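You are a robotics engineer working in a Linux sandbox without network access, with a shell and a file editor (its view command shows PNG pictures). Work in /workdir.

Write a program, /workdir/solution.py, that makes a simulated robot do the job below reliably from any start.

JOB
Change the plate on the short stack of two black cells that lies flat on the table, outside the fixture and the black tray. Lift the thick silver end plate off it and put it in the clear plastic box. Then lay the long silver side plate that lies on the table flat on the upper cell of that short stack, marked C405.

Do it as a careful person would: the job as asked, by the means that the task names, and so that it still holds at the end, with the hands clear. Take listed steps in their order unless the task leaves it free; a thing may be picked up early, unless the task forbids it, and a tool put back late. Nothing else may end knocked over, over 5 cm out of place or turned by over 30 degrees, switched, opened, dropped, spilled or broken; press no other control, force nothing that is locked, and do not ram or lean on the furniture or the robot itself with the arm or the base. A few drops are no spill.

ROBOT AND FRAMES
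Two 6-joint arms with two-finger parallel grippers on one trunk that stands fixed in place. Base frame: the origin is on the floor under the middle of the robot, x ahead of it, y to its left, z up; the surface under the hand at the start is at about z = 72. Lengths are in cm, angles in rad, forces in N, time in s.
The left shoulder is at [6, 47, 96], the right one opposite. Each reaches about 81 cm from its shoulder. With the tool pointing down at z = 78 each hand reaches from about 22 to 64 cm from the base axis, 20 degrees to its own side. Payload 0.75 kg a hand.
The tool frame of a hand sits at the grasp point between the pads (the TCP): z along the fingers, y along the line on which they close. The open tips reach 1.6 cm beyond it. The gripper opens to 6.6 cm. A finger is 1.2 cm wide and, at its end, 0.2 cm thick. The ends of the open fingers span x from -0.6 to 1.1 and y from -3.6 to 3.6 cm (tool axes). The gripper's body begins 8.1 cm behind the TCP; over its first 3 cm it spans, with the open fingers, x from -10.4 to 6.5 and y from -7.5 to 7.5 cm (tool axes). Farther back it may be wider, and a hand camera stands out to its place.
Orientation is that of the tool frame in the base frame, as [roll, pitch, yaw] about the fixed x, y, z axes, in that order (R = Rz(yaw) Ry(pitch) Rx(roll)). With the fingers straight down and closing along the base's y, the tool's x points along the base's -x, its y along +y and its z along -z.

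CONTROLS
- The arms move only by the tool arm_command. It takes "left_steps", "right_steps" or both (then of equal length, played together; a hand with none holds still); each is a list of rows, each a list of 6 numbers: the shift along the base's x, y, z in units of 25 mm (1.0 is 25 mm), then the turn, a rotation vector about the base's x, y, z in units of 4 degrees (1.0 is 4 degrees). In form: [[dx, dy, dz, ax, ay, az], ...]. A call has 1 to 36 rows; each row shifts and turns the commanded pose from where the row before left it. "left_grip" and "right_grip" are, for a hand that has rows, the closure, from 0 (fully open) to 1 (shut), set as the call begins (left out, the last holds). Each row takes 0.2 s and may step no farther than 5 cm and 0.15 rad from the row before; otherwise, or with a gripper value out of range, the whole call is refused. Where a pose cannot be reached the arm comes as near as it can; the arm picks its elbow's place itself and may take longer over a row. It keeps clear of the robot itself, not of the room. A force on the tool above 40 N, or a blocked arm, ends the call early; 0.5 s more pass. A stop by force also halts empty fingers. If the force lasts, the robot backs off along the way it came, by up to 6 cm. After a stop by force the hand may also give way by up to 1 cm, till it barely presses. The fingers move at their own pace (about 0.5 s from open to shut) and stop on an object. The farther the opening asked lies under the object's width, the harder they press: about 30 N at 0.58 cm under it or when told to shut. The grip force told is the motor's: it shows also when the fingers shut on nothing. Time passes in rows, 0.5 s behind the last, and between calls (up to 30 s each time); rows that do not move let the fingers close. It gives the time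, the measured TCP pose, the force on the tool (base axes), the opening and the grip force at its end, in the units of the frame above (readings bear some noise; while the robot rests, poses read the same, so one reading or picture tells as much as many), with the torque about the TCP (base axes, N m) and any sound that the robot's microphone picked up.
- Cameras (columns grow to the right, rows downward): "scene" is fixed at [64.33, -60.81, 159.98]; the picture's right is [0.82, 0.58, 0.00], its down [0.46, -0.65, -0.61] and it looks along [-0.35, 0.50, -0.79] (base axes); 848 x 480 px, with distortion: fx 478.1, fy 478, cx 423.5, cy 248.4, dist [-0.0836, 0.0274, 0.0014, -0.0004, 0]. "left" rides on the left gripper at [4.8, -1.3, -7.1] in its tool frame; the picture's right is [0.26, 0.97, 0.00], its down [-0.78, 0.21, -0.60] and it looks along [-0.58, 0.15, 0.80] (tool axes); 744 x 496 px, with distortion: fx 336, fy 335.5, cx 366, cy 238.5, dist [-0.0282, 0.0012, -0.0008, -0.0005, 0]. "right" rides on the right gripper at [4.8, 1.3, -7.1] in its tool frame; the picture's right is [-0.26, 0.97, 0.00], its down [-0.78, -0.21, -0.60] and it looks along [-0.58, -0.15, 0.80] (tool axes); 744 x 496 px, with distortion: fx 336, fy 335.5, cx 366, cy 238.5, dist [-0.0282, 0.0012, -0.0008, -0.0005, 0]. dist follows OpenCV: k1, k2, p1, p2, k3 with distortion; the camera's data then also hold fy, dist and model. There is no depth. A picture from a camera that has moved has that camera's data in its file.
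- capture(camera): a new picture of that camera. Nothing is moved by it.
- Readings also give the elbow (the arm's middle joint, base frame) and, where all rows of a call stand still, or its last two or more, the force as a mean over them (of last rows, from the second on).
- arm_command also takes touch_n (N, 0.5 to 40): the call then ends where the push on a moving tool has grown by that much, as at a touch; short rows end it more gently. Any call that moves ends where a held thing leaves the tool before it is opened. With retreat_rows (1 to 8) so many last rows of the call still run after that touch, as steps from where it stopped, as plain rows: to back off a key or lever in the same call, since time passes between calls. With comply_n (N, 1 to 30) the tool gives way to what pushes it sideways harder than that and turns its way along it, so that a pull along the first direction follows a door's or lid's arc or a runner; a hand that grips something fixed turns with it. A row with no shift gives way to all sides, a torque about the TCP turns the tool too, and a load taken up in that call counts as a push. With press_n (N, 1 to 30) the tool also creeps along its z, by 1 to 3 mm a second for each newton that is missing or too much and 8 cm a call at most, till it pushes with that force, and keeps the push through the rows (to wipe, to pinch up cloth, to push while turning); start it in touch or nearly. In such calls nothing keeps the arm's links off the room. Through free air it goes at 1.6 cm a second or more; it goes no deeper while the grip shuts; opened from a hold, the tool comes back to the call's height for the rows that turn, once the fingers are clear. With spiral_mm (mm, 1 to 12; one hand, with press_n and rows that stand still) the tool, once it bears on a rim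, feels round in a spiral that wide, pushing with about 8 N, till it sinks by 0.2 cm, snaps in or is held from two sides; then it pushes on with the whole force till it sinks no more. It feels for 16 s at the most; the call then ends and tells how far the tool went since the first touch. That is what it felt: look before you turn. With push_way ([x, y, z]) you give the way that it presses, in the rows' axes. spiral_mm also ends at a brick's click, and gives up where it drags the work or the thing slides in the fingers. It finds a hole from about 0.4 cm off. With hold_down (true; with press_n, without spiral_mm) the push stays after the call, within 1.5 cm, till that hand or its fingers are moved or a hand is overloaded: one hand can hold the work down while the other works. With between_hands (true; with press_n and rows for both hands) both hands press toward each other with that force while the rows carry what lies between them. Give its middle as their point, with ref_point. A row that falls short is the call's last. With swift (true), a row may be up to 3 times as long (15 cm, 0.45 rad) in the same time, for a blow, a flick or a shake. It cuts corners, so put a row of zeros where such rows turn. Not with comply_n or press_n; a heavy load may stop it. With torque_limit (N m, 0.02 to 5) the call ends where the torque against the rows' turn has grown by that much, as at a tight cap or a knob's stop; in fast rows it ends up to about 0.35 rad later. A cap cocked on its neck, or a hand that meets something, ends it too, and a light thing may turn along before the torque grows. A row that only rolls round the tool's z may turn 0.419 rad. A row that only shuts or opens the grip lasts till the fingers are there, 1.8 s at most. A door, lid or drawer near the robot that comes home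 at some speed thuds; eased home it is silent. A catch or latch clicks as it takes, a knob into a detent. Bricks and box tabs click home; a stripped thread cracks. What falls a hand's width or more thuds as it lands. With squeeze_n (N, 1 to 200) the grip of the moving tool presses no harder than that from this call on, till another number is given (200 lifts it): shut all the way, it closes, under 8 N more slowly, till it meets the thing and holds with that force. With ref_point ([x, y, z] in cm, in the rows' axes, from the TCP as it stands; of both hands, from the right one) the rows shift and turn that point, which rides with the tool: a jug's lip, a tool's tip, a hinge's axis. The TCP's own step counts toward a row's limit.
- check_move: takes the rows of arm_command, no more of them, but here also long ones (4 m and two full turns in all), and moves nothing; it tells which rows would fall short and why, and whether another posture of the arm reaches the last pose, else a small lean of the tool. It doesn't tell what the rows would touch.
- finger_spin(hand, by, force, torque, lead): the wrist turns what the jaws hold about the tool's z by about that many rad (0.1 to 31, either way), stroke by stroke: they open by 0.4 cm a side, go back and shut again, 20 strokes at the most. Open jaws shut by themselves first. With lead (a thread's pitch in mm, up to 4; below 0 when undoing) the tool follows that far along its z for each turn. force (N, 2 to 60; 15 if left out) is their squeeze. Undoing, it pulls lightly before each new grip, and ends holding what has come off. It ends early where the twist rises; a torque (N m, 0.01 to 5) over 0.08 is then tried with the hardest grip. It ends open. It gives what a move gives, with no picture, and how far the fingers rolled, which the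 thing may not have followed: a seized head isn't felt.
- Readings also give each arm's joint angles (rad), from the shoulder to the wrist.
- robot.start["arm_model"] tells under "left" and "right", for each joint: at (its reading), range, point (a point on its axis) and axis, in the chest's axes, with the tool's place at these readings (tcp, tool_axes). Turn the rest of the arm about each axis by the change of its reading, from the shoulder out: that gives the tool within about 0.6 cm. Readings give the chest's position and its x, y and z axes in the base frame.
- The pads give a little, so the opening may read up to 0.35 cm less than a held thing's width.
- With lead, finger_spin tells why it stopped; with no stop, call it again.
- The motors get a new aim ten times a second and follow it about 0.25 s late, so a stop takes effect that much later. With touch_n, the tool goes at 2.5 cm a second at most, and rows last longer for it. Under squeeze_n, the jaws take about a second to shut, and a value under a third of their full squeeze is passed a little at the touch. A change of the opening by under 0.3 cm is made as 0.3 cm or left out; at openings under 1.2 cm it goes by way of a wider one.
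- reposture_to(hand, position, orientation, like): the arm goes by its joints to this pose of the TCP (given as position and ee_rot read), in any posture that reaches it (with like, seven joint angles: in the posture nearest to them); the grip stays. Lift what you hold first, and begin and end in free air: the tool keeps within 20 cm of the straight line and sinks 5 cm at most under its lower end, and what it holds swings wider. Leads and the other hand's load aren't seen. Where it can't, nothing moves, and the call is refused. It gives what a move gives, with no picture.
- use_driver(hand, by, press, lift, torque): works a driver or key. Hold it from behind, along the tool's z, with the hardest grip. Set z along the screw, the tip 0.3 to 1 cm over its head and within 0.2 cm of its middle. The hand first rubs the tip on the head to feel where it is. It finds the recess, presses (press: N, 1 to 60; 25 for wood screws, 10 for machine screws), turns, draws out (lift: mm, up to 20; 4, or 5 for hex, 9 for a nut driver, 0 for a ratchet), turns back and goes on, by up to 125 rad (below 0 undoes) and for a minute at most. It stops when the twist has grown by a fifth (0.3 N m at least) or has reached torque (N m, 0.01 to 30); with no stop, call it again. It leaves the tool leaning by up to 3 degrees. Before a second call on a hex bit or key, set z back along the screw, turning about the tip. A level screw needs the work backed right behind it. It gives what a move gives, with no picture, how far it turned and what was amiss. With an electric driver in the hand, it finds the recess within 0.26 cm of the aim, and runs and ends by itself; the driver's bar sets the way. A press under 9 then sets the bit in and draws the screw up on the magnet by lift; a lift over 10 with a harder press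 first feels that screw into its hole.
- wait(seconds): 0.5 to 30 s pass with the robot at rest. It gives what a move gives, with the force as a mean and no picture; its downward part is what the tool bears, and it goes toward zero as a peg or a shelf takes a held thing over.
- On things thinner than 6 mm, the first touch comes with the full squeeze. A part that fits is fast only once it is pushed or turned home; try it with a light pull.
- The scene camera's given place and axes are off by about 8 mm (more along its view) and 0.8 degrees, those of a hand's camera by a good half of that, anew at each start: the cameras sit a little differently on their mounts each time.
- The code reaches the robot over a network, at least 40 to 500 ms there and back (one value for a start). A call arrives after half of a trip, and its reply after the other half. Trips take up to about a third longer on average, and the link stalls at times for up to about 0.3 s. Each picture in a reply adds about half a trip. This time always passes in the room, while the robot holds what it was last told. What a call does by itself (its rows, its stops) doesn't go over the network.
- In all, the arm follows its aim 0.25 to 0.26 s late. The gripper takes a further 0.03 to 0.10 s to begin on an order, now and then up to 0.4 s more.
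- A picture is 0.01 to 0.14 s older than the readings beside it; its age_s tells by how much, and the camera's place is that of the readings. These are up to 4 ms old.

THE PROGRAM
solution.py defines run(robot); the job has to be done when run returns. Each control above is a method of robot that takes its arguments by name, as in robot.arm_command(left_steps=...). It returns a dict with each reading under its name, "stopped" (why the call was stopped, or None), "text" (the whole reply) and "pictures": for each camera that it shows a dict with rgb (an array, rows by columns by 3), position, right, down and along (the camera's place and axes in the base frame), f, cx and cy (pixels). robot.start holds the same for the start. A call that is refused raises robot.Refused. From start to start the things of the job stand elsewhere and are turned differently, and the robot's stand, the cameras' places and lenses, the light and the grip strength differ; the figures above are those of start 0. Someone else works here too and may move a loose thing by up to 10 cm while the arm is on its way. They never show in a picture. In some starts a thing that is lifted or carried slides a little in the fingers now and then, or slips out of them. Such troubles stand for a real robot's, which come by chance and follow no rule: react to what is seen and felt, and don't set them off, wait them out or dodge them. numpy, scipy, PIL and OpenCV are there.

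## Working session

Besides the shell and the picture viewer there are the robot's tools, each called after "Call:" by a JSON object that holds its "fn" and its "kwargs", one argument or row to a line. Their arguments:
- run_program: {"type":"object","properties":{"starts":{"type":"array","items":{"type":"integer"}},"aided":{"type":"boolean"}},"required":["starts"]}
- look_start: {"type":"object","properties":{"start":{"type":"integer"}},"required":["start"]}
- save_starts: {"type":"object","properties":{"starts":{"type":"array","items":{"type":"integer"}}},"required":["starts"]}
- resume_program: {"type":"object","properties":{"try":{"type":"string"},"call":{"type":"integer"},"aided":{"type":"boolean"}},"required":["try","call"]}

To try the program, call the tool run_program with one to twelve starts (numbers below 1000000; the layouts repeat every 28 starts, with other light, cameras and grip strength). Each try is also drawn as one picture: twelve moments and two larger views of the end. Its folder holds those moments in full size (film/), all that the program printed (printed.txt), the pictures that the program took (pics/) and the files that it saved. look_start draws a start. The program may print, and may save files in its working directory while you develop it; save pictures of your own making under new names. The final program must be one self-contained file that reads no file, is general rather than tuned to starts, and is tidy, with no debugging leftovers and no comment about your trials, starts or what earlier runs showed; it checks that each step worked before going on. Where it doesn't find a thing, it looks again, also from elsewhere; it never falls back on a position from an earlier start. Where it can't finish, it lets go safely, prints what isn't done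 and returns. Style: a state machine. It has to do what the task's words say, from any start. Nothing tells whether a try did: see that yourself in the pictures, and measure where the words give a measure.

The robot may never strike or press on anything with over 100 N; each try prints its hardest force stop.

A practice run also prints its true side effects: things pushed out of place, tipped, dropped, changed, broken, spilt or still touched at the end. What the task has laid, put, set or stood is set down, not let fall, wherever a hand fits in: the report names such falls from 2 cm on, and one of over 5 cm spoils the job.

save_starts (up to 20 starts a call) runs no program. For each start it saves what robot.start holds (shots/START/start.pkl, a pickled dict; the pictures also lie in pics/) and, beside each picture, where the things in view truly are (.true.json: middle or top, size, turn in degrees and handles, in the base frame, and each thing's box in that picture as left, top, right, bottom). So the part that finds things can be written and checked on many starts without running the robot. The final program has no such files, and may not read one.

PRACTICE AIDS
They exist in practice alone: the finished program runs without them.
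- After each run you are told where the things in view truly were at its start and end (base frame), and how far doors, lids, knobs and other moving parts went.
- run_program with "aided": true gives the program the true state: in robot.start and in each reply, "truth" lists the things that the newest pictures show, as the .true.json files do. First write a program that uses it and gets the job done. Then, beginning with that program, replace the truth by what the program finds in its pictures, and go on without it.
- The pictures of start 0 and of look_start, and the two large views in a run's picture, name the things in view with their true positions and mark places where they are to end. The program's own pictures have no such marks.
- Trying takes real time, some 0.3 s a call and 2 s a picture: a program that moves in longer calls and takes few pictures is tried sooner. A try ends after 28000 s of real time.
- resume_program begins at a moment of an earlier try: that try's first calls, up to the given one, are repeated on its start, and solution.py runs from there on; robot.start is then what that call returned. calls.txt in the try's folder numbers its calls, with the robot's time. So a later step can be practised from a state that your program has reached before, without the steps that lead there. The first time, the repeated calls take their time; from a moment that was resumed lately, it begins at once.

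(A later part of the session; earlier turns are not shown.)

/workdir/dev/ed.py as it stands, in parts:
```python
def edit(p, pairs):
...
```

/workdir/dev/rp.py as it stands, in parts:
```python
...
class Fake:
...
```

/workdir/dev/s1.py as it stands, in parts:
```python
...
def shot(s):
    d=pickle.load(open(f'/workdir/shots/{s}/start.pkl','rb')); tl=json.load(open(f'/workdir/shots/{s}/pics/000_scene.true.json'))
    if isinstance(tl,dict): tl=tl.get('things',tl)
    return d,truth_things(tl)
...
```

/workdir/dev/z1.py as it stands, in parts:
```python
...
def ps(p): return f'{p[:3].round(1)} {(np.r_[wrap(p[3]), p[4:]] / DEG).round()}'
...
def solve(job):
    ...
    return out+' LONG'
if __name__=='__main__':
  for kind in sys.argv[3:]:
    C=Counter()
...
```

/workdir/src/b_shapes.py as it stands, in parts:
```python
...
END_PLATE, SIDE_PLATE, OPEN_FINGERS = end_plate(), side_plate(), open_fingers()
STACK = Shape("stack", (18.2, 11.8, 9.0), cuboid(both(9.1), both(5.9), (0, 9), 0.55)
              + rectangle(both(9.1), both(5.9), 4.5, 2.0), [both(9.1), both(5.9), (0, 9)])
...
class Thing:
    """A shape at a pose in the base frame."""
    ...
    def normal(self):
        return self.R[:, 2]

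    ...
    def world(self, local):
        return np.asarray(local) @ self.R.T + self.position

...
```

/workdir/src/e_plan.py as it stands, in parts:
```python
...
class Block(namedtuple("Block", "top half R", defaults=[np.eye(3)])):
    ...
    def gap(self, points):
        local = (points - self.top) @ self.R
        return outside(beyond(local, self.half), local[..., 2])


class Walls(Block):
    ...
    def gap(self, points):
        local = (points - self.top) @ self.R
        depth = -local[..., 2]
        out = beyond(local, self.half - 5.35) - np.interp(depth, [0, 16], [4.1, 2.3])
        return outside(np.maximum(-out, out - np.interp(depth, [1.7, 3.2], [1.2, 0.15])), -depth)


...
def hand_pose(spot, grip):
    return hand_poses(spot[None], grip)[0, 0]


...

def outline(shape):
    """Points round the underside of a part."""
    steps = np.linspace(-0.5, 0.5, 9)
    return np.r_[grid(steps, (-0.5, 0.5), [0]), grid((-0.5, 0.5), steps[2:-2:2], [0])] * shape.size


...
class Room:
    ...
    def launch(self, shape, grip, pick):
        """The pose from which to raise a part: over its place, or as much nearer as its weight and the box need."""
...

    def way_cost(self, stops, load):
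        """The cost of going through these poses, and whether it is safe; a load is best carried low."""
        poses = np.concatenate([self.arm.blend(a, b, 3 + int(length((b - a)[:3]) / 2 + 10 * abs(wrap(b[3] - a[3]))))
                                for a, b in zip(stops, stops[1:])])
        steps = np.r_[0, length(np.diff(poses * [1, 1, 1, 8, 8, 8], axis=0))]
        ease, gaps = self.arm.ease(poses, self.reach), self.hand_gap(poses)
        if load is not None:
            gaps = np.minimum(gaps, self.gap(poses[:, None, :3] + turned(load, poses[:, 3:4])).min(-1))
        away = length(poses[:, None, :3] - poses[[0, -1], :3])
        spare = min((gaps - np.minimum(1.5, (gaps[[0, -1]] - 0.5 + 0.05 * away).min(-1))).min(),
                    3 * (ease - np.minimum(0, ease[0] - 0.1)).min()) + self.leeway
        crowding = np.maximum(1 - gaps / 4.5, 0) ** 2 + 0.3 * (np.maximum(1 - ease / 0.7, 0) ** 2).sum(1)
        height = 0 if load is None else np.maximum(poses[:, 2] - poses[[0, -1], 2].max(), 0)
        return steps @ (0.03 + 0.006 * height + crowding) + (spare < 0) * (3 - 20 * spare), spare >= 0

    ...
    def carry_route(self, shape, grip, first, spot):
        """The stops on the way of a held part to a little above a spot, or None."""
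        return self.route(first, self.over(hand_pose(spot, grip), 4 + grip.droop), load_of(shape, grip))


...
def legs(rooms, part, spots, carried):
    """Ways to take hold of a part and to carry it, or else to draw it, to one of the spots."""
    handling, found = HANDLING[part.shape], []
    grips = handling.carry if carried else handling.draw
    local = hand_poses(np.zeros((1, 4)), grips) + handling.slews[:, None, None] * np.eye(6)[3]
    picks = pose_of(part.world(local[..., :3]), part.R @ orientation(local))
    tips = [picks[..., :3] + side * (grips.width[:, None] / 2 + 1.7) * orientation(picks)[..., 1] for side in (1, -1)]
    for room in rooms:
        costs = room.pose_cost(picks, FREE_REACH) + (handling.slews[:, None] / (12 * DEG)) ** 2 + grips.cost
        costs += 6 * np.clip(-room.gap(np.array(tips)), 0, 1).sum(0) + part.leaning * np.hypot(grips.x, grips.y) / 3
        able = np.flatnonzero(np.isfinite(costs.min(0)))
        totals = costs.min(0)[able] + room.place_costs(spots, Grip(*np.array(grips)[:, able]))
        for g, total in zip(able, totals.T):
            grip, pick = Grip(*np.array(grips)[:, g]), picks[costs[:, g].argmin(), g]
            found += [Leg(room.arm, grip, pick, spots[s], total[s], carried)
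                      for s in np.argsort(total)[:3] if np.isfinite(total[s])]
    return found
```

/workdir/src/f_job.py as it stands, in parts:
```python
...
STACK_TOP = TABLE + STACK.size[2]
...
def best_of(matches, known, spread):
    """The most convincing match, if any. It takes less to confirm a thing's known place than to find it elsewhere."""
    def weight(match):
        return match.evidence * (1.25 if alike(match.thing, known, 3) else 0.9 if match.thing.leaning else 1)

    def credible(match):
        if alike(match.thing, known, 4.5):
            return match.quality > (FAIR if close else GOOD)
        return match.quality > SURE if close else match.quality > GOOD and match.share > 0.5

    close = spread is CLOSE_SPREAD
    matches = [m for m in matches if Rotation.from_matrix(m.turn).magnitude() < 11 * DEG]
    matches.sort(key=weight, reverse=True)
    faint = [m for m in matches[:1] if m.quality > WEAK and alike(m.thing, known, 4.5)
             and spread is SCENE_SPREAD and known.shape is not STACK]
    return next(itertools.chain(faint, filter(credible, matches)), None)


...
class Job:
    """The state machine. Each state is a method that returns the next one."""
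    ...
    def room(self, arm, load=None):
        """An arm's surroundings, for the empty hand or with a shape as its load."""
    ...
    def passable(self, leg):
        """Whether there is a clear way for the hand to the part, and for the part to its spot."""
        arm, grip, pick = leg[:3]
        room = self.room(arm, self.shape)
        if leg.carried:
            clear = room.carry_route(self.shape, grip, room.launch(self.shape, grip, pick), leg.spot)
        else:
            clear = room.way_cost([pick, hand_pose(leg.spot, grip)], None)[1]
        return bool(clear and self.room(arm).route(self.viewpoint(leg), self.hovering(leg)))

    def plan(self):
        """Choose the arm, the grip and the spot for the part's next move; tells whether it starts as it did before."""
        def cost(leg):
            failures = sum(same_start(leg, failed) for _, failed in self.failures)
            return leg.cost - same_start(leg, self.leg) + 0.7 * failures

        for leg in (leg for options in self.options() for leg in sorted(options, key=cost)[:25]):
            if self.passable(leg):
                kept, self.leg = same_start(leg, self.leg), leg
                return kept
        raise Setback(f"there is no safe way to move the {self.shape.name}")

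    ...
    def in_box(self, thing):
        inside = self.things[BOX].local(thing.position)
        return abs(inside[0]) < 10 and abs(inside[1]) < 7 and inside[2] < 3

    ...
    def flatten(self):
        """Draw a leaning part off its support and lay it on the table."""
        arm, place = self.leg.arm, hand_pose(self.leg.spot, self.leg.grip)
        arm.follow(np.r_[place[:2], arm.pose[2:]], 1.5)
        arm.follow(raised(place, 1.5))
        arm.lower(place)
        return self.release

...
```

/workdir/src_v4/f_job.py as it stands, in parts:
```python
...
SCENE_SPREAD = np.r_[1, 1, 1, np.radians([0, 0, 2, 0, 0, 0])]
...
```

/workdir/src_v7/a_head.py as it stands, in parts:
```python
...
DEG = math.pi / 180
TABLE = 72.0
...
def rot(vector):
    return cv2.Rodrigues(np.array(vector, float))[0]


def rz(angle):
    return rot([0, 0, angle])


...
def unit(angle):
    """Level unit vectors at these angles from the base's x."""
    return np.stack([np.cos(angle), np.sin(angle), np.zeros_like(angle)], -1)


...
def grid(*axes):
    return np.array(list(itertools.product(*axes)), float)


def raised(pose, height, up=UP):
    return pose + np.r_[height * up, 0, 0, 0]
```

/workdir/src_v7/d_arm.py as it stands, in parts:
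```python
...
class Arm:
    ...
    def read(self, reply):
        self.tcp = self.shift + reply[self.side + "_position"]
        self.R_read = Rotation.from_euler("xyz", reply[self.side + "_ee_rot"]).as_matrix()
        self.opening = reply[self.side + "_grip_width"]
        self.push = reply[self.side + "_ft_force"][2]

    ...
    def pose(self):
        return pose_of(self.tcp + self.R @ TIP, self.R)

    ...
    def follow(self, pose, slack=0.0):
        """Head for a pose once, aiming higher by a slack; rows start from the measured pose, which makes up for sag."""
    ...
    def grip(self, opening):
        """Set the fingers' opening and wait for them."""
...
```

```bash
cd /workdir; cat > /tmp/e6.py <<'EOF'
exec(open('/workdir/dev/ed.py').read())
edit('src/e_plan.py',[('''        costs += 6 * np.clip(-room.gap(np.array(tips)), 0, 1).sum(0) + part.leaning * np.hypot(grips.x, grips.y) / 3
''','''        costs += 6 * np.clip(-room.gap(np.array(tips)), 0, 1).sum(0)
        if part.leaning:  # it is best held near its middle, by a hand that is tilted little to the side
            costs += np.hypot(grips.x, grips.y) / 3 + (picks[..., 5] / (28 * DEG)) ** 2
'''),
('''def outline(shape):''','''def flattening(pick, place):
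    """The poses through which a leaning part is drawn off its support and brought level, just over its place."""
    return [pick, np.r_[place[:2], pick[2:]], raised(place, 1.5)]


def outline(shape):''')])
edit('src/f_job.py',[
('''             and spread is SCENE_SPREAD and known.shape is not STACK]
''','''             and (spread is SCENE_SPREAD and known.shape is not STACK or close and known.leaning)]
'''),
('''        room = self.room(arm, self.shape)
        if leg.carried:
            clear = room.carry_route(self.shape, grip, room.launch(self.shape, grip, pick), leg.spot)
        else:
            clear = room.way_cost([pick, hand_pose(leg.spot, grip)], None)[1]
''','''        room, place = self.room(arm, self.shape), hand_pose(leg.spot, grip)
        if leg.carried:
            clear = room.carry_route(self.shape, grip, room.launch(self.shape, grip, pick), leg.spot)
        else:
            clear = room.way_cost(flattening(pick, place) if self.things[self.shape].leaning else [pick, place])[1]
'''),
('''        arm.follow(np.r_[place[:2], arm.pose[2:]], 1.5)
        arm.follow(raised(place, 1.5))
''','''        _, clear, level = flattening(arm.pose, place)
        arm.follow(clear, 1.5)
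        arm.follow(level)
'''),
('sorted(options, key=cost)[:25]','sorted(options, key=cost)[:40]')])
edit('src/e_plan.py',[('def way_cost(self, stops, load):','def way_cost(self, stops, load=None):')])
EOF
python3 /tmp/e6.py; ./build.sh; cat > dev/z2.py <<'EOF'
exec(open('/workdir/dev/z1.py').read().split("if __name__=='__main__':\n  for kind")[0])
def lean_scenario(shape,seed):
    r=np.random.default_rng(seed); d,T=shot(seed%28); job=Job(Fake(d)); job.things=dict(T); job.button=T[STACK].position+[-2.9,49.8,8]; S=T[STACK].position; job.shape=shape
    if shape is SIDE_PLATE: job.things.pop(END_PLATE)
    job.things.pop(shape); room=job.room(job.arms[0]); pts=grid(np.linspace(-.5,.5,25),np.linspace(-.5,.5,15),[0])*shape.size
    for _ in range(20000):
        az=r.uniform(0,7); yaw=r.choice([0,math.pi/2])+r.normal()*4*DEG; tilt=r.uniform(18,58)*DEG
        R=rz(az)@rot([0,tilt,0])@rz(yaw); th=Thing(shape,[0,0,0],R); high=r.random()<0.2 and shape is END_PLATE
        off=[r.uniform(-22,-2),r.uniform(-16,12)] if shape is END_PLATE else [r.uniform(-22,6),r.uniform(0,20)]
        th.position=np.r_[S[:2]+off,(STACK_TOP if high else TABLE)-th.foot]; P=th.world(pts); G=np.array([o.gap(P) for o in room.obstacles[1:]]).min(0)
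        if G.min()<-0.15 or job.in_box(th): continue
        if high and not G[P[:,2]<STACK_TOP+.5].min()<0.3: continue
        touch=P[(G<0.25)&(P[:,2]>th.position[2]+0.7)]
        if len(touch) and abs((touch-th.position)@unit(az+math.pi/2)).min()<4: break
    else: return None
    job.things[shape]=th
    for a in job.arms: a.twist=rot(r.normal(size=3)*[2.5,2.5,4]*DEG); a.shoulder=a.shoulder+r.normal(size=3)*[1.2,1.2,.5]
    return job,th
if __name__=='__main__':
    C=Counter(); shape=SH[sys.argv[3].replace('_',' ')]
    for seed in range(int(sys.argv[1]),int(sys.argv[2])):
        sc=lean_scenario(shape,seed)
        if not sc: continue
        job,th=sc; t=time.time(); S=job.things[STACK].position
        try: job.plan(); l=job.leg; first=f'{np.array(l.grip[:2]).round(1)} {ps(l.pick)} c{l.cost:.1f}'
        except Setback: first=''
        res=solve(job); C[res]+=1
        print(seed,(th.position-[*S[:2],0]).round(1),'tilt %.0f az %.0f'%(math.acos(th.normal[2])/DEG,math.atan2(th.normal[1],th.normal[0])/DEG),res,first,'%.0fs'%(time.time()-t),flush=True)
    print(dict(C))
EOF
(python3 dev/z2.py 0 40 end_plate > /tmp/a.txt 2>&1 & python3 dev/z2.py 0 24 side_plate > /tmp/b.txt 2>&1; wait); cat /tmp/a.txt /tmp/b.txt
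```

```text
1594 solution.py
0 [-14.2 -12.2  76.3] tilt 44 az 40  NONE  0s
1 [-11.5 -11.8  75.1] tilt 30 az 53  NONE  1s
2 [ -6.3 -15.6  75.1] tilt 30 az -84  NONE  0s
3 [-11.7 -11.5  77.6] tilt 38 az 149  NONE  1s
4 [-14.8 -11.2  74.6] tilt 26 az 87  NONE  0s
5 [ -8.5 -14.3  77.4] tilt 34 az 31  NONE  0s
6 [ -9.2 -12.7  77.2] tilt 34 az -22  NONE  0s
7 [ -4.5 -15.9  74.8] tilt 27 az -109  NONE  0s
8 [-21.7 -10.9  75.3] tilt 33 az 6  rd rc [ 8.3 -3.3] [ 33.4 -10.3  74. ] [ 2. -3. -2.] c7.5 2s
9 [-20.7 -15.8  77.4] tilt 35 az 8  NONE  0s
10 [-18.1  -6.7  78.2] tilt 39 az 170  ld rc [-0.1 -5.6] [36.2 -4.3 79.2] [-24.  53.   9.] c6.2 2s
11 [-16.5 -13.7  74.7] tilt 23 az 94  NONE  0s
12 [-16.8 -10.7  77.8] tilt 37 az 103  rd rc [0.1 0. ] [ 36.1 -13.3  78.2] [111. -21.   5.] c1.6 2s
13 [-15.6 -13.9  74.1] tilt 20 az -138  NONE  1s
14 [ -8.6 -15.1  77.9] tilt 40 az -174  NONE  0s
15 [-14.4 -14.   76. ] tilt 26 az 40  NONE  0s
16 [ -9.  -15.8  76.5] tilt 46 az -111  NONE  0s
17 [-17.6 -14.8  74.6] tilt 24 az 14  rd rc [ 8.3 -3.7] [36.4 -8.8 73.8] [12. 16. -1.] c11.2 2s
18 [-19.6 -11.2  76.3] tilt 43 az -10  NONE  0s
19 [-13.3  -4.5  77.1] tilt 55 az -144  ld rc [-8.3  1.9] [40.2  4.5 78.7] [-142.  -15.    2.] c8.8 4s
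20 [-20.6 -13.2  78. ] tilt 39 az 112  ld rc [-0.5 -5.6] [ 37.5 -13.8  78.4] [-78.  69.   8.] c6.3 2s
21 [-21.6 -15.7  76.9] tilt 31 az -76  NONE  0s
22 [-13.8 -12.9  78.2] tilt 41 az -20  NONE  1s
23 [-15.  -14.2  75.8] tilt 37 az 87  rd rc [-0.  0.] [ 38.  -21.9  76.2] [ -2.  12. -37.] c8.5 2s
24 [-20.  -13.3  76.8] tilt 30 az 3  NONE  1s
25 [-21.8 -15.3  75.4] tilt 21 az 138  ld rc [ 5.  -5.6] [36.7 -5.9 74.2] [-40.  36.  -1.] c6.0 2s
26 [-14.1 -14.2  75.4] tilt 28 az -78  NONE  0s
27 [-11.2   4.8  77.7] tilt 56 az 179  ld rc [-8.3  2.2] [38.2  9.8 80.5] [173. -20.  -5.] c5.5 2s
28 [-11.  -14.8  76.4] tilt 28 az -158  NONE  0s
29 [-13.6 -14.8  77.1] tilt 57 az 19  NONE  0s
30 [-16.  -11.5  76.2] tilt 43 az 70  ld rc [ 8.3 -2.8] [35.  -9.4 74.5] [-112.   53.    1.] c5.8 2s
31 [-21.2 -14.6  77.6] tilt 37 az 2  NONE  0s
32 [ -3.8 -15.9  77.1] tilt 51 az 75  NONE  0s
33 [-21.  -12.8  76.4] tilt 39 az -142  NONE  0s
34 [-20.2  -7.3  75.6] tilt 34 az 72  rd rc [-0.3  0. ] [ 38.2 -15.1  76. ] [ -7.  23. -37.] c3.8 2s
35 [ -9.4 -12.2  75.8] tilt 37 az 58  NONE  0s
36 [ -5.3 -13.6  76.8] tilt 31 az 177  NONE  0s
37 [-20.7  -7.3  75.1] tilt 29 az 52  ld rc [-0.2  0. ] [ 32.6 -10.3  75.5] [-30.  19. -31.] c4.7 2s
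38 [-14.6 -10.3  76.8] tilt 53 az -145  NONE  0s
39 [-21.9   9.2  78.2] tilt 39 az -16  NONE  0s
{' NONE': 28, ' rd rc': 5, ' ld rc': 7}
0 [-14.2   5.7  78.8] tilt 27 az 130  ld rc [-0.4 -5.3] [43.2  0.6 79.2] [-54.  27.   2.] c5.3 10s
1 [-10.8   7.   79.6] tilt 31 az 112  ld lc [-0.4 -5.3] [52.2  6.  79.8] [-65.  31.  -2.] c6.3 14s
2 [-11.5  10.4  74.6] tilt 27 az 100  ld lc [0.4 5.3] [46.9  2.8 77.2] [-171.   -0.   27.] c7.9 13s
3 [-10.1   7.8  79.9] tilt 32 az 138  ld lc [-0.4 -5.3] [51.8 13.4 80.4] [-46.  32.   2.] c7.0 9s
4 [-8.8  9.4 77.2] tilt 49 az 129  NONE  10s
5 [-21.4   0.6  78.9] tilt 27 az 139  ld rc [-0.4 -5.3] [40.7  0.9 79.6] [-50.  27.   4.] c7.1 10s
6 [-12.7  10.9  78.1] tilt 25 az 95  ld NOWAYIN rc [0.4 5.3] [39.9  2.7 78.2] [ 97. -25.   1.] c4.8 15s
7 [-13.8   8.5  74.4] tilt 20 az 119  ld rc [ 0.4 -5.3] [35.9  4.3 72.7] [-150.   16.   21.] c4.0 12s
8 [-14.8   3.7  75.8] tilt 37 az 149  ld rc [0.4 5.3] [41.7 -6.4 79.2] [-117.    2.   37.] c8.7 10s
9 [-19.   13.1  76.8] tilt 19 az 158  ld lc [-0.4  5.3] [32.2  5.1 77. ] [-24.  19.   1.] c7.7 10s
10 [-7.6 10.9 74.4] tilt 23 az 103  ld lc [-0.4 -5.3] [44.9 12.8 72.5] [ 11.   1. -23.] c7.0 13s
11 [-13.2   7.9  75. ] tilt 32 az 130  ld lc [2.6 5.3] [35.8 -0.1 77.9] [ 55.  21. -35.] c7.8 14s
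12 [ 4.7 11.6 74.8] tilt 22 az 89  ld lc [-0.4 -5.3] [58.9 13.5 73. ] [  1.  26. -24.] c5.1 12s
13 [-9.7 13.4 77.8] tilt 24 az 107  ld NOWAYIN rc [ 0.4 -5.3] [53.2  7.3 77.8] [106. -24.  -0.] c6.6 16s
14 [-18.6   2.5  82.2] tilt 44 az 58  ld lc [-0.4  5.3] [24.9  2.3 82.4] [-128.   69.    4.] c4.0 10s
15 [-18.9  13.3  76.7] tilt 19 az 134  ld lc [-0.4 -5.3] [38.2 13.7 77. ] [-47.  19.   1.] c5.8 11s
16 [-13.1  10.   74.3] tilt 22 az 162  ld lc [0.4 5.3] [49.5  5.4 76.4] [-120.   33.   26.] c6.1 13s
17 [-17.2   7.   77.6] tilt 22 az -169  ld rc [-0.4 -5.3] [34.6  9.2 77.7] [17. 22. -2.] c9.9 13s
18 [-8.5  9.3 77.2] tilt 47 az 124  NONE  11s
19 [ 0.1 17.4 76.8] tilt 20 az 74  ld lc [-0.4  5.3] [52.9 20.6 77.1] [-106.   20.   -0.] c4.2 11s
20 [-17.8   1.   77.7] tilt 22 az 93  ld NOWAYIN lc [0.4 5.3] [29.9 -2.3 77.8] [ 98. -22.   2.] c4.6 11s
21 [-6.5 12.7 78. ] tilt 24 az 87  ld NOWAYIN rc [0.4 5.3] [41.2  5.2 78.1] [ 90. -24.   1.] c6.4 14s
22 [-7.1  9.  79.3] tilt 30 az 82  ld NOWAYIN rc [0.4 5.3] [45.7  2.  79.2] [ 83. -30.   0.] c6.5 15s
23 [-4.5 18.5 76.7] tilt 19 az 58  ld lc rc [0.4 5.3] [44.3 13.8 76.7] [ 56. -19.  -1.] c5.8 19s
{' ld rc': 5, ' ld lc': 11, ' NONE': 2, ' ld NOWAYIN rc': 4, ' ld NOWAYIN lc': 1, ' ld lc rc': 1}
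```

Call:
{"fn": "resume_program", "kwargs": {
  "try": "035_start55",
  "call": 195,
  "aided": true
}}

```text
start 55: the program ran to its end; ended at 1257 s after 213 calls; force stops 1, the hardest at 40 N; side effects: none; picture: runs/038_start55/film.png
truly, at the start (base frame, cm): end plate middle [49.8, -3.0, 82.0], turned -90.0 degrees; reject box middle [34.9, -28.8, 80.1], turned 4.0 degrees; side plate middle [30.4, 33.6, 72.8], turned -82.0 degrees; battery cell middle [48.0, -2.8, 78.7], turned 0.0 degrees; battery cell middle [48.0, -2.8, 74.2], turned 0.0 degrees; red stop button middle [45.1, 46.8, 79.1], slid to 0.0 (shut 0.0, open 0.8)
truly, at the end (base frame, cm): end plate middle [35.7, -29.8, 73.4], turned -178.0 degrees; reject box middle [34.9, -30.1, 80.1], turned 1.0 degrees; side plate middle [48.9, -3.7, 81.8], turned -3.0 degrees; battery cell middle [49.7, -3.4, 78.7], turned -3.0 degrees
truly, parts that move: red stop button slides from 0 (shut) to 8 (open) mm: 0 at the start, 0 to 0 on the way, 0 at the end; rear clamp switch turns from 0 (shut) to 90 (open) degrees: 0 at the start, 0 to 0 on the way, 0 at the end; tall yellow clamp slides from 0 (shut) to 20 (open) mm: 0 at the start, 0 to 0 on the way, 0 at the end; short yellow clamp slides from 0 (shut) to 20 (open) mm: 0 at the start, 0 to 0 on the way, 0 at the end; front clamp switch turns from 0 (shut) to 90 (open) degrees: 0 at the start, 0 to 0 on the way, 0 at the end; near black pusher slides from 0 (shut) to 20 (open) mm: 0 at the start, 0 to 0 on the way, 0 at the end; side clamp switch turns from 0 (shut) to 90 (open) degrees: 0 at the start, 0 to 0 on the way, 0 at the end; blue reset button slides from 0 (shut) to 4 (open) mm: -0 at the start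, -0 to -0 on the way, -0 at the end
Setback: there is no safe way to move the end plate.
Setback: there is no safe way to move the end plate.
Setback: the left arm has no clear way.
Setback: the left arm has no clear way.
Setback: the left arm has no clear way.
Setback: the fingers missed the end plate.
   STOP 151 stopped in row 1 (left hand): the force on the tool passed its limit at 40 N (the readings
calls 213 pics 48 t 1255.7 cpu 261 legs 4
```

Call:
{"fn": "run_program", "kwargs": {
  "starts": [67,71,72,73,74,75,76,77,78,79,80,81],
  "aided": true
}}

```text
start 67: the program ran to its end; ended at 296 s after 111 calls; force stops 0; side effects: none; picture: runs/039_start67/film.png
truly, at the start (base frame, cm): end plate middle [49.8, -3.0, 82.0], turned -90.0 degrees; reject box middle [35.4, -29.0, 80.1], turned -10.0 degrees; side plate middle [34.6, 20.1, 72.8], turned -49.0 degrees; battery cell middle [48.0, -2.8, 78.7], turned 0.0 degrees; battery cell middle [48.0, -2.8, 74.2], turned 0.0 degrees
truly, at the end (base frame, cm): end plate middle [35.4, -28.6, 73.4], turned -8.0 degrees; reject box middle [35.4, -29.0, 80.1], turned -10.0 degrees; side plate middle [48.3, -2.7, 81.8], turned 2.0 degrees; battery cell middle [48.0, -2.8, 78.7], turned 0.0 degrees
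truly, parts that move: tall yellow clamp slides from 0 (shut) to 20 (open) mm: 0 at the start, 0 to 0 on the way, 0 at the end; short yellow clamp slides from 0 (shut) to 20 (open) mm: 0 at the start, 0 to 0 on the way, 0 at the end; near black pusher slides from 0 (shut) to 20 (open) mm: 0 at the start, 0 to 0 on the way, 0 at the end; far black pusher slides from 0 (shut) to 12 (open) mm: 0 at the start, 0 to 0 on the way, 0 at the end; red stop button slides from 0 (shut) to 8 (open) mm: 0 at the start, 0 to 0 on the way, 0 at the end; rear clamp switch turns from 0 (shut) to 90 (open) degrees: 0 at the start, 0 to 0 on the way, 0 at the end; front clamp switch turns from 0 (shut) to 90 (open) degrees: 0 at the start, 0 to 0 on the way, 0 at the end; side clamp switch turns from 0 (shut) to 90 (open) degrees: 0 at the start, 0 to 0 on the way, 0 at the end

calls 111 pics 19 t 295.8 cpu 96 legs 3

start 71: the program ran to its end; ended at 455 s after 151 calls; force stops 0; side effects: none; picture: runs/039_start71/film.png
truly, at the start (base frame, cm): end plate middle [54.8, -3.0, 82.0], turned -90.0 degrees; reject box middle [38.0, -25.0, 80.1], turned 0.0 degrees; side plate middle [42.7, 20.7, 72.8], turned -73.0 degrees; battery cell middle [53.0, -2.8, 78.7], turned 0.0 degrees; battery cell middle [53.0, -2.8, 74.2], turned 0.0 degrees
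truly, at the end (base frame, cm): end plate middle [38.0, -25.8, 73.4], turned 2.0 degrees; reject box middle [38.0, -25.0, 80.1], turned 0.0 degrees; side plate middle [52.5, -4.2, 81.8], turned -3.0 degrees; battery cell middle [53.0, -2.8, 78.7], turned 0.0 degrees
truly, parts that move: red stop button slides from 0 (shut) to 8 (open) mm: 0 at the start, 0 to 0 on the way, 0 at the end; side clamp switch turns from 0 (shut) to 90 (open) degrees: 0 at the start, 0 to 0 on the way, 0 at the end; blue reset button slides from 0 (shut) to 4 (open) mm: -0 at the start, -0 to -0 on the way, -0 at the end; console power switch turns from 0 (shut) to 90 (open) degrees: 90 at the start, 90 to 90 on the way, 90 at the end; rear clamp switch turns from 0 (shut) to 90 (open) degrees: 0 at the start, 0 to 0 on the way, 0 at the end; front clamp switch turns from 0 (shut) to 90 (open) degrees: 0 at the start, 0 to 0 on the way, 0 at the end; tall yellow clamp slides from 0 (shut) to 20 (open) mm: 0 at the start, 0 to 0 on the way, 0 at the end; short yellow clamp slides from 0 (shut) to 20 (open) mm: 0 at the start, 0 to 0 on the way, 0 at the end
Setback: the end plate can't be approached.
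Setback: the end plate can't be approached.
calls 151 pics 36 t 454.0 cpu 185 legs 3

start 72: the program ran to its end; ended at 541 s after 201 calls; force stops 0; side effects: none; picture: runs/039_start72/film.png
truly, at the start (base frame, cm): end plate middle [59.8, -3.0, 82.0], turned -90.0 degrees; reject box middle [43.0, -25.0, 80.1], turned 0.0 degrees; side plate middle [42.5, 28.3, 72.8], turned 91.0 degrees; battery cell middle [58.0, -2.8, 78.7], turned 0.0 degrees
truly, at the end (base frame, cm): end plate middle [39.5, -29.4, 73.4], turned 180.0 degrees; reject box middle [38.7, -28.7, 80.1], turned 0.0 degrees; side plate middle [58.1, -3.4, 81.8], turned 170.0 degrees; battery cell middle [58.0, -2.8, 78.7], turned 0.0 degrees
truly, parts that move: tall yellow clamp slides from 0 (shut) to 20 (open) mm: 0 at the start, 0 to 0 on the way, 0 at the end; red stop button slides from 0 (shut) to 8 (open) mm: 0 at the start, 0 to 0 on the way, 0 at the end; short yellow clamp slides from 0 (shut) to 20 (open) mm: 0 at the start, 0 to 0 on the way, 0 at the end; near black pusher slides from 0 (shut) to 20 (open) mm: 0 at the start, 0 to 0 on the way, 0 at the end; rear clamp switch turns from 0 (shut) to 90 (open) degrees: 0 at the start, 0 to 0 on the way, 0 at the end; front clamp switch turns from 0 (shut) to 90 (open) degrees: 0 at the start, 0 to 0 on the way, 0 at the end; side clamp switch turns from 0 (shut) to 90 (open) degrees: 0 at the start, 0 to 0 on the way, 0 at the end
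   STOP 44 stopped in row 15 (right hand): the held thing left the tool; the commanded pose is now th
Setback: the part slipped out of the fingers.
   STOP 72 stopped in row 5 (right hand): the held thing left the tool; the commanded pose is now the
Setback: the part slipped out of the fingers.
Setback: the fingers landed on something.
   STOP 158 stopped in row 8 (left hand): the held thing left the tool; the commanded pose is now the 
Setback: the part slipped out of the fingers.
calls 201 pics 39 t 540.4 cpu 197 legs 7

start 73: the program ran to its end; ended at 454 s after 152 calls; force stops 0; side effects: none; picture: runs/039_start73/film.png
truly, at the start (base frame, cm): end plate middle [54.8, -3.0, 82.0], turned -90.0 degrees; reject box middle [40.1, -29.0, 80.1], turned 4.0 degrees; side plate middle [57.9, 21.2, 72.8], turned 87.0 degrees; battery cell middle [53.0, -2.8, 78.7], turned 0.0 degrees; battery cell middle [53.0, -2.8, 74.2], turned 0.0 degrees
truly, at the end (base frame, cm): end plate middle [40.9, -29.6, 73.4], turned -177.0 degrees; reject box middle [40.1, -29.0, 80.1], turned 4.0 degrees; side plate middle [53.0, -2.9, 81.8], turned -6.0 degrees; battery cell middle [53.0, -2.8, 78.7], turned 0.0 degrees
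truly, parts that move: red stop button slides from 0 (shut) to 8 (open) mm: 0 at the start, 0 to 0 on the way, 0 at the end; rear clamp switch turns from 0 (shut) to 90 (open) degrees: 0 at the start, 0 to 0 on the way, 0 at the end; front clamp switch turns from 0 (shut) to 90 (open) degrees: 0 at the start, 0 to 0 on the way, 0 at the end; side clamp switch turns from 0 (shut) to 90 (open) degrees: 0 at the start, 0 to 0 on the way, 0 at the end; console power switch turns from 0 (shut) to 90 (open) degrees: 90 at the start, 90 to 90 on the way, 90 at the end; tall yellow clamp slides from 0 (shut) to 20 (open) mm: 0 at the start, 0 to 0 on the way, 0 at the end; short yellow clamp slides from 0 (shut) to 20 (open) mm: 0 at the start, 0 to 0 on the way, 0 at the end; near black pusher slides from 0 (shut) to 20 (open) mm: 0 at the start, 0 to 0 on the way, 0 at the end
Setback: the side plate isn't under the hand.
calls 152 pics 30 t 452.9 cpu 149 legs 4

start 74: the program ran to its end; ended at 256 s after 103 calls; force stops 0; side effects: none; picture: runs/039_start74/film.png
truly, at the start (base frame, cm): end plate middle [54.8, -3.0, 82.0], turned -90.0 degrees; reject box middle [38.0, -25.0, 80.1], turned 0.0 degrees; side plate middle [38.5, 20.2, 72.8], turned -111.0 degrees; battery cell middle [53.0, -2.8, 78.7], turned 0.0 degrees; battery cell middle [53.0, -2.8, 74.2], turned 0.0 degrees
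truly, at the end (base frame, cm): end plate middle [36.4, -22.6, 73.4], turned 2.0 degrees; reject box middle [36.3, -22.5, 80.1], turned 0.0 degrees; side plate middle [53.5, -2.7, 81.8], turned -4.0 degrees; battery cell middle [53.0, -2.8, 78.7], turned 0.0 degrees
truly, parts that move: red stop button slides from 0 (shut) to 8 (open) mm: 0 at the start, 0 to 0 on the way, 0 at the end; rear clamp switch turns from 0 (shut) to 90 (open) degrees: 0 at the start, 0 to 0 on the way, 0 at the end; front clamp switch turns from 0 (shut) to 90 (open) degrees: 0 at the start, 0 to 0 on the way, 0 at the end; side clamp switch turns from 0 (shut) to 90 (open) degrees: 0 at the start, 0 to 0 on the way, 0 at the end; console power switch turns from 0 (shut) to 90 (open) degrees: 90 at the start, 90 to 90 on the way, 90 at the end; tall yellow clamp slides from 0 (shut) to 20 (open) mm: 0 at the start, 0 to 0 on the way, 0 at the end; short yellow clamp slides from 0 (shut) to 20 (open) mm: 0 at the start, 0 to 0 on the way, 0 at the end; near black pusher slides from 0 (shut) to 20 (open) mm: 0 at the start, 0 to 0 on the way, 0 at the end

calls 103 pics 19 t 256.0 cpu 91 legs 3

start 75: the program ran to its end; ended at 391 s after 154 calls; force stops 0; side effects: none; picture: runs/039_start75/film.png
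truly, at the start (base frame, cm): end plate middle [59.8, 2.0, 82.0], turned -90.0 degrees; reject box middle [43.0, -20.0, 80.1], turned 0.0 degrees; side plate middle [60.7, 26.6, 72.8], turned 179.0 degrees; battery cell middle [58.0, 2.2, 78.7], turned 0.0 degrees
truly, at the end (base frame, cm): end plate middle [40.8, -18.6, 73.4], turned -177.0 degrees; reject box middle [43.0, -20.0, 80.1], turned 0.0 degrees; side plate middle [58.3, 1.8, 81.8], turned -179.0 degrees; battery cell middle [58.0, 2.2, 78.7], turned 0.0 degrees
truly, parts that move: red stop button slides from 0 (shut) to 8 (open) mm: 0 at the start, 0 to 0 on the way, 0 at the end; tall yellow clamp slides from 0 (shut) to 20 (open) mm: 0 at the start, 0 to 0 on the way, 0 at the end; short yellow clamp slides from 0 (shut) to 20 (open) mm: 0 at the start, 0 to 0 on the way, 0 at the end; near black pusher slides from 0 (shut) to 20 (open) mm: 0 at the start, 0 to 0 on the way, 0 at the end; rear clamp switch turns from 0 (shut) to 90 (open) degrees: 0 at the start, 0 to 0 on the way, 0 at the end; front clamp switch turns from 0 (shut) to 90 (open) degrees: 0 at the start, 0 to 0 on the way, 0 at the end; side clamp switch turns from 0 (shut) to 90 (open) degrees: 0 at the start, 0 to 0 on the way, 0 at the end; blue reset button slides from 0 (shut) to 4 (open) mm: -0 at the start, -0 to -0 on the way, -0 at the end

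calls 154 pics 27 t 390.3 cpu 127 legs 4

start 76: the program ran to its end; ended at 358 s after 144 calls; force stops 0; side effects: none; picture: runs/039_start76/film.png
truly, at the start (base frame, cm): end plate middle [54.8, -3.0, 82.0], turned -90.0 degrees; reject box middle [43.5, -25.9, 80.1], turned -1.0 degrees; side plate middle [46.6, 32.0, 72.8], turned -27.0 degrees; battery cell middle [53.0, -2.8, 78.7], turned 0.0 degrees; battery cell middle [53.0, -2.8, 74.2], turned 0.0 degrees
truly, at the end (base frame, cm): end plate middle [43.7, -26.4, 73.4], turned 179.0 degrees; reject box middle [43.5, -25.9, 80.1], turned -1.0 degrees; side plate middle [53.0, -3.0, 81.8], turned -6.0 degrees; battery cell middle [53.0, -2.8, 78.7], turned 0.0 degrees
truly, parts that move: tall yellow clamp slides from 0 (shut) to 20 (open) mm: 0 at the start, 0 to 0 on the way, 0 at the end; short yellow clamp slides from 0 (shut) to 20 (open) mm: 0 at the start, 0 to 0 on the way, 0 at the end; red stop button slides from 0 (shut) to 8 (open) mm: 0 at the start, 0 to 0 on the way, 0 at the end; near black pusher slides from 0 (shut) to 20 (open) mm: 0 at the start, 0 to 0 on the way, 0 at the end; rear clamp switch turns from 0 (shut) to 90 (open) degrees: 0 at the start, 0 to 0 on the way, 0 at the end; front clamp switch turns from 0 (shut) to 90 (open) degrees: 0 at the start, 0 to 0 on the way, 0 at the end; side clamp switch turns from 0 (shut) to 90 (open) degrees: 0 at the start, 0 to 0 on the way, 0 at the end; blue reset button slides from 0 (shut) to 4 (open) mm: -0 at the start, -0 to -0 on the way, -0 at the end
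Setback: the side plate isn't under the hand.
calls 144 pics 28 t 358.1 cpu 138 legs 4

start 77: the program ran to its end; ended at 232 s after 89 calls; force stops 0; side effects: none; picture: runs/039_start77/film.png
truly, at the start (base frame, cm): end plate middle [54.8, -8.0, 82.0], turned -90.0 degrees; reject box middle [38.0, -30.0, 80.1], turned 0.0 degrees; side plate middle [34.8, 23.2, 72.8], turned 7.0 degrees; battery cell middle [53.0, -7.8, 78.7], turned 0.0 degrees; battery cell middle [53.0, -7.8, 74.2], turned 0.0 degrees
truly, at the end (base frame, cm): end plate middle [38.4, -30.6, 73.4], turned -179.0 degrees; reject box middle [38.0, -30.0, 80.1], turned 0.0 degrees; side plate middle [53.0, -7.8, 81.8], turned 166.0 degrees; battery cell middle [53.0, -7.8, 78.7], turned 0.0 degrees
truly, parts that move: front clamp switch turns from 0 (shut) to 90 (open) degrees: 0 at the start, 0 to 0 on the way, 0 at the end; side clamp switch turns from 0 (shut) to 90 (open) degrees: 0 at the start, 0 to 0 on the way, 0 at the end; blue reset button slides from 0 (shut) to 4 (open) mm: -0 at the start, -0 to -0 on the way, -0 at the end; console power switch turns from 0 (shut) to 90 (open) degrees: 90 at the start, 90 to 90 on the way, 90 at the end; red stop button slides from 0 (shut) to 8 (open) mm: 0 at the start, 0 to 0 on the way, 0 at the end; rear clamp switch turns from 0 (shut) to 90 (open) degrees: 0 at the start, 0 to 0 on the way, 0 at the end; tall yellow clamp slides from 0 (shut) to 20 (open) mm: 0 at the start, 0 to 0 on the way, 0 at the end; short yellow clamp slides from 0 (shut) to 20 (open) mm: 0 at the start, 0 to 0 on the way, 0 at the end

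calls 89 pics 14 t 231.7 cpu 62 legs 2

start 78: the program ran to its end; ended at 590 s after 200 calls; force stops 1, the hardest at 40 N; side effects: none; picture: runs/039_start78/film.png
truly, at the start (base frame, cm): end plate middle [59.8, -8.0, 82.0], turned -90.0 degrees; reject box middle [42.4, -33.6, 80.1], turned -4.0 degrees; side plate middle [65.7, 16.3, 72.8], turned -1.0 degrees; battery cell middle [58.0, -7.8, 78.7], turned 0.0 degrees
truly, at the end (base frame, cm): end plate middle [42.7, -32.8, 73.4], turned 177.0 degrees; reject box middle [42.4, -33.6, 80.1], turned -4.0 degrees; side plate middle [58.6, -7.8, 81.8], turned 174.0 degrees; battery cell middle [58.0, -7.8, 78.7], turned 0.0 degrees
truly, parts that move: red stop button slides from 0 (shut) to 8 (open) mm: 0 at the start, 0 to 0 on the way, 0 at the end; rear clamp switch turns from 0 (shut) to 90 (open) degrees: 0 at the start, 0 to 0 on the way, 0 at the end; front clamp switch turns from 0 (shut) to 90 (open) degrees: 0 at the start, 0 to 0 on the way, 0 at the end; side clamp switch turns from 0 (shut) to 90 (open) degrees: 0 at the start, 0 to 0 on the way, 0 at the end; blue reset button slides from 0 (shut) to 4 (open) mm: -0 at the start, -0 to -0 on the way, -0 at the end; console power switch turns from 0 (shut) to 90 (open) degrees: 90 at the start, 90 to 90 on the way, 90 at the end; tall yellow clamp slides from 0 (shut) to 20 (open) mm: 0 at the start, 0 to 0 on the way, 0 at the end; short yellow clamp slides from 0 (shut) to 20 (open) mm: 0 at the start, 0 to 0 on the way, 0 at the end
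   STOP 104 stopped in row 6 (left hand): the held thing left the tool; the commanded pose is now the 
Setback: the part slipped out of the fingers.
Setback: the side plate isn't under the hand.
   STOP 193 stopped in row 1 (right hand): the force on the tool passed its limit at 40 N (the reading
calls 200 pics 41 t 589.0 cpu 220 legs 5

start 79: the program ran to its end; ended at 334 s after 120 calls; force stops 0; side effects: none; picture: runs/039_start79/film.png
truly, at the start (base frame, cm): end plate middle [54.8, -8.0, 82.0], turned -90.0 degrees; reject box middle [34.9, -35.0, 80.1], turned 177.0 degrees; side plate middle [35.9, 17.1, 72.8], turned -174.0 degrees; battery cell middle [53.0, -7.8, 78.7], turned 0.0 degrees; battery cell middle [53.0, -7.8, 74.2], turned 0.0 degrees
truly, at the end (base frame, cm): end plate middle [35.2, -35.1, 73.4], turned 178.0 degrees; reject box middle [34.9, -35.0, 80.1], turned 177.0 degrees; side plate middle [53.4, -7.4, 81.8], turned 0.0 degrees; battery cell middle [53.0, -7.8, 78.7], turned 0.0 degrees
truly, parts that move: red stop button slides from 0 (shut) to 8 (open) mm: 0 at the start, 0 to 0 on the way, 0 at the end; console power switch turns from 0 (shut) to 90 (open) degrees: 90 at the start, 90 to 90 on the way, 90 at the end; rear clamp switch turns from 0 (shut) to 90 (open) degrees: 0 at the start, 0 to 0 on the way, 0 at the end; front clamp switch turns from 0 (shut) to 90 (open) degrees: 0 at the start, 0 to 0 on the way, 0 at the end; side clamp switch turns from 0 (shut) to 90 (open) degrees: 0 at the start, 0 to 0 on the way, 0 at the end; blue reset button slides from 0 (shut) to 4 (open) mm: -0 at the start, -0 to -0 on the way, -0 at the end; tall yellow clamp slides from 0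 (shut) to 20 (open) mm: 0 at the start, 0 to 0 on the way, 0 at the end; short yellow clamp slides from 0 (shut) to 20 (open) mm: 0 at the start, 0 to 0 on the way, 0 at the end
   STOP 74 stopped in row 4 (left hand): the held thing left the tool; the commanded pose is now the 
Setback: the part slipped out of the fingers.
calls 120 pics 21 t 333.5 cpu 122 legs 3

start 80: the program ran to its end; ended at 446 s after 155 calls; force stops 1, the hardest at 40 N; side effects: none; picture: runs/039_start80/film.png
truly, at the start (base frame, cm): end plate middle [59.8, -3.0, 82.0], turned -90.0 degrees; reject box middle [43.8, -28.9, 80.1], turned 9.0 degrees; side plate middle [59.5, 23.1, 72.8], turned -56.0 degrees; battery cell middle [58.0, -2.8, 78.7], turned 0.0 degrees
truly, at the end (base frame, cm): end plate middle [41.9, -29.3, 73.4], turned 11.0 degrees; reject box middle [43.8, -28.9, 80.1], turned 9.0 degrees; side plate middle [58.0, -2.3, 81.8], turned 170.0 degrees; battery cell middle [58.0, -2.8, 78.7], turned 0.0 degrees
truly, parts that move: tall yellow clamp slides from 0 (shut) to 20 (open) mm: 0 at the start, 0 to 0 on the way, 0 at the end; short yellow clamp slides from 0 (shut) to 20 (open) mm: 0 at the start, 0 to 0 on the way, 0 at the end; near black pusher slides from 0 (shut) to 20 (open) mm: 0 at the start, 0 to 0 on the way, 0 at the end; red stop button slides from 0 (shut) to 8 (open) mm: 0 at the start, 0 to 0 on the way, 0 at the end; rear clamp switch turns from 0 (shut) to 90 (open) degrees: 0 at the start, 0 to 0 on the way, 0 at the end
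   STOP 46 stopped in row 20 (right hand): the force on the tool passed its limit at 40 N (the readin
Setback: the side plate isn't under the hand.
calls 155 pics 28 t 445.9 cpu 142 legs 4

start 81: the program ran to its end; ended at 259 s after 101 calls; force stops 1, the hardest at 40 N; side effects: none; picture: runs/039_start81/film.png
truly, at the start (base frame, cm): end plate middle [59.8, 2.0, 82.0], turned -90.0 degrees; reject box middle [45.1, -24.0, 80.1], turned -5.0 degrees; side plate middle [41.5, 26.4, 72.8], turned 35.0 degrees; battery cell middle [58.0, 2.2, 78.7], turned 0.0 degrees; battery cell middle [58.0, 2.2, 74.2], turned 0.0 degrees
truly, at the end (base frame, cm): end plate middle [47.3, -23.5, 73.4], turned 178.0 degrees; reject box middle [45.1, -24.0, 80.1], turned -5.0 degrees; side plate middle [58.2, 1.7, 81.8], turned -4.0 degrees; battery cell middle [58.0, 2.2, 78.7], turned 0.0 degrees
truly, parts that move: tall yellow clamp slides from 0 (shut) to 20 (open) mm: 0 at the start, 0 to 0 on the way, 0 at the end; short yellow clamp slides from 0 (shut) to 20 (open) mm: 0 at the start, 0 to 0 on the way, 0 at the end; near black pusher slides from 0 (shut) to 20 (open) mm: 0 at the start, 0 to 0 on the way, 0 at the end; red stop button slides from 0 (shut) to 8 (open) mm: 0 at the start, 0 to 0 on the way, 0 at the end; rear clamp switch turns from 0 (shut) to 90 (open) degrees: 0 at the start, 0 to 0 on the way, 0 at the end; front clamp switch turns from 0 (shut) to 90 (open) degrees: 0 at the start, 0 to 0 on the way, 0 at the end; side clamp switch turns from 0 (shut) to 90 (open) degrees: 0 at the start, 0 to 0 on the way, 0 at the end
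   STOP 44 stopped in row 19 (right hand): the force on the tool passed its limit at 40 N (the readin
calls 101 pics 18 t 259.2 cpu 90 legs 3
```

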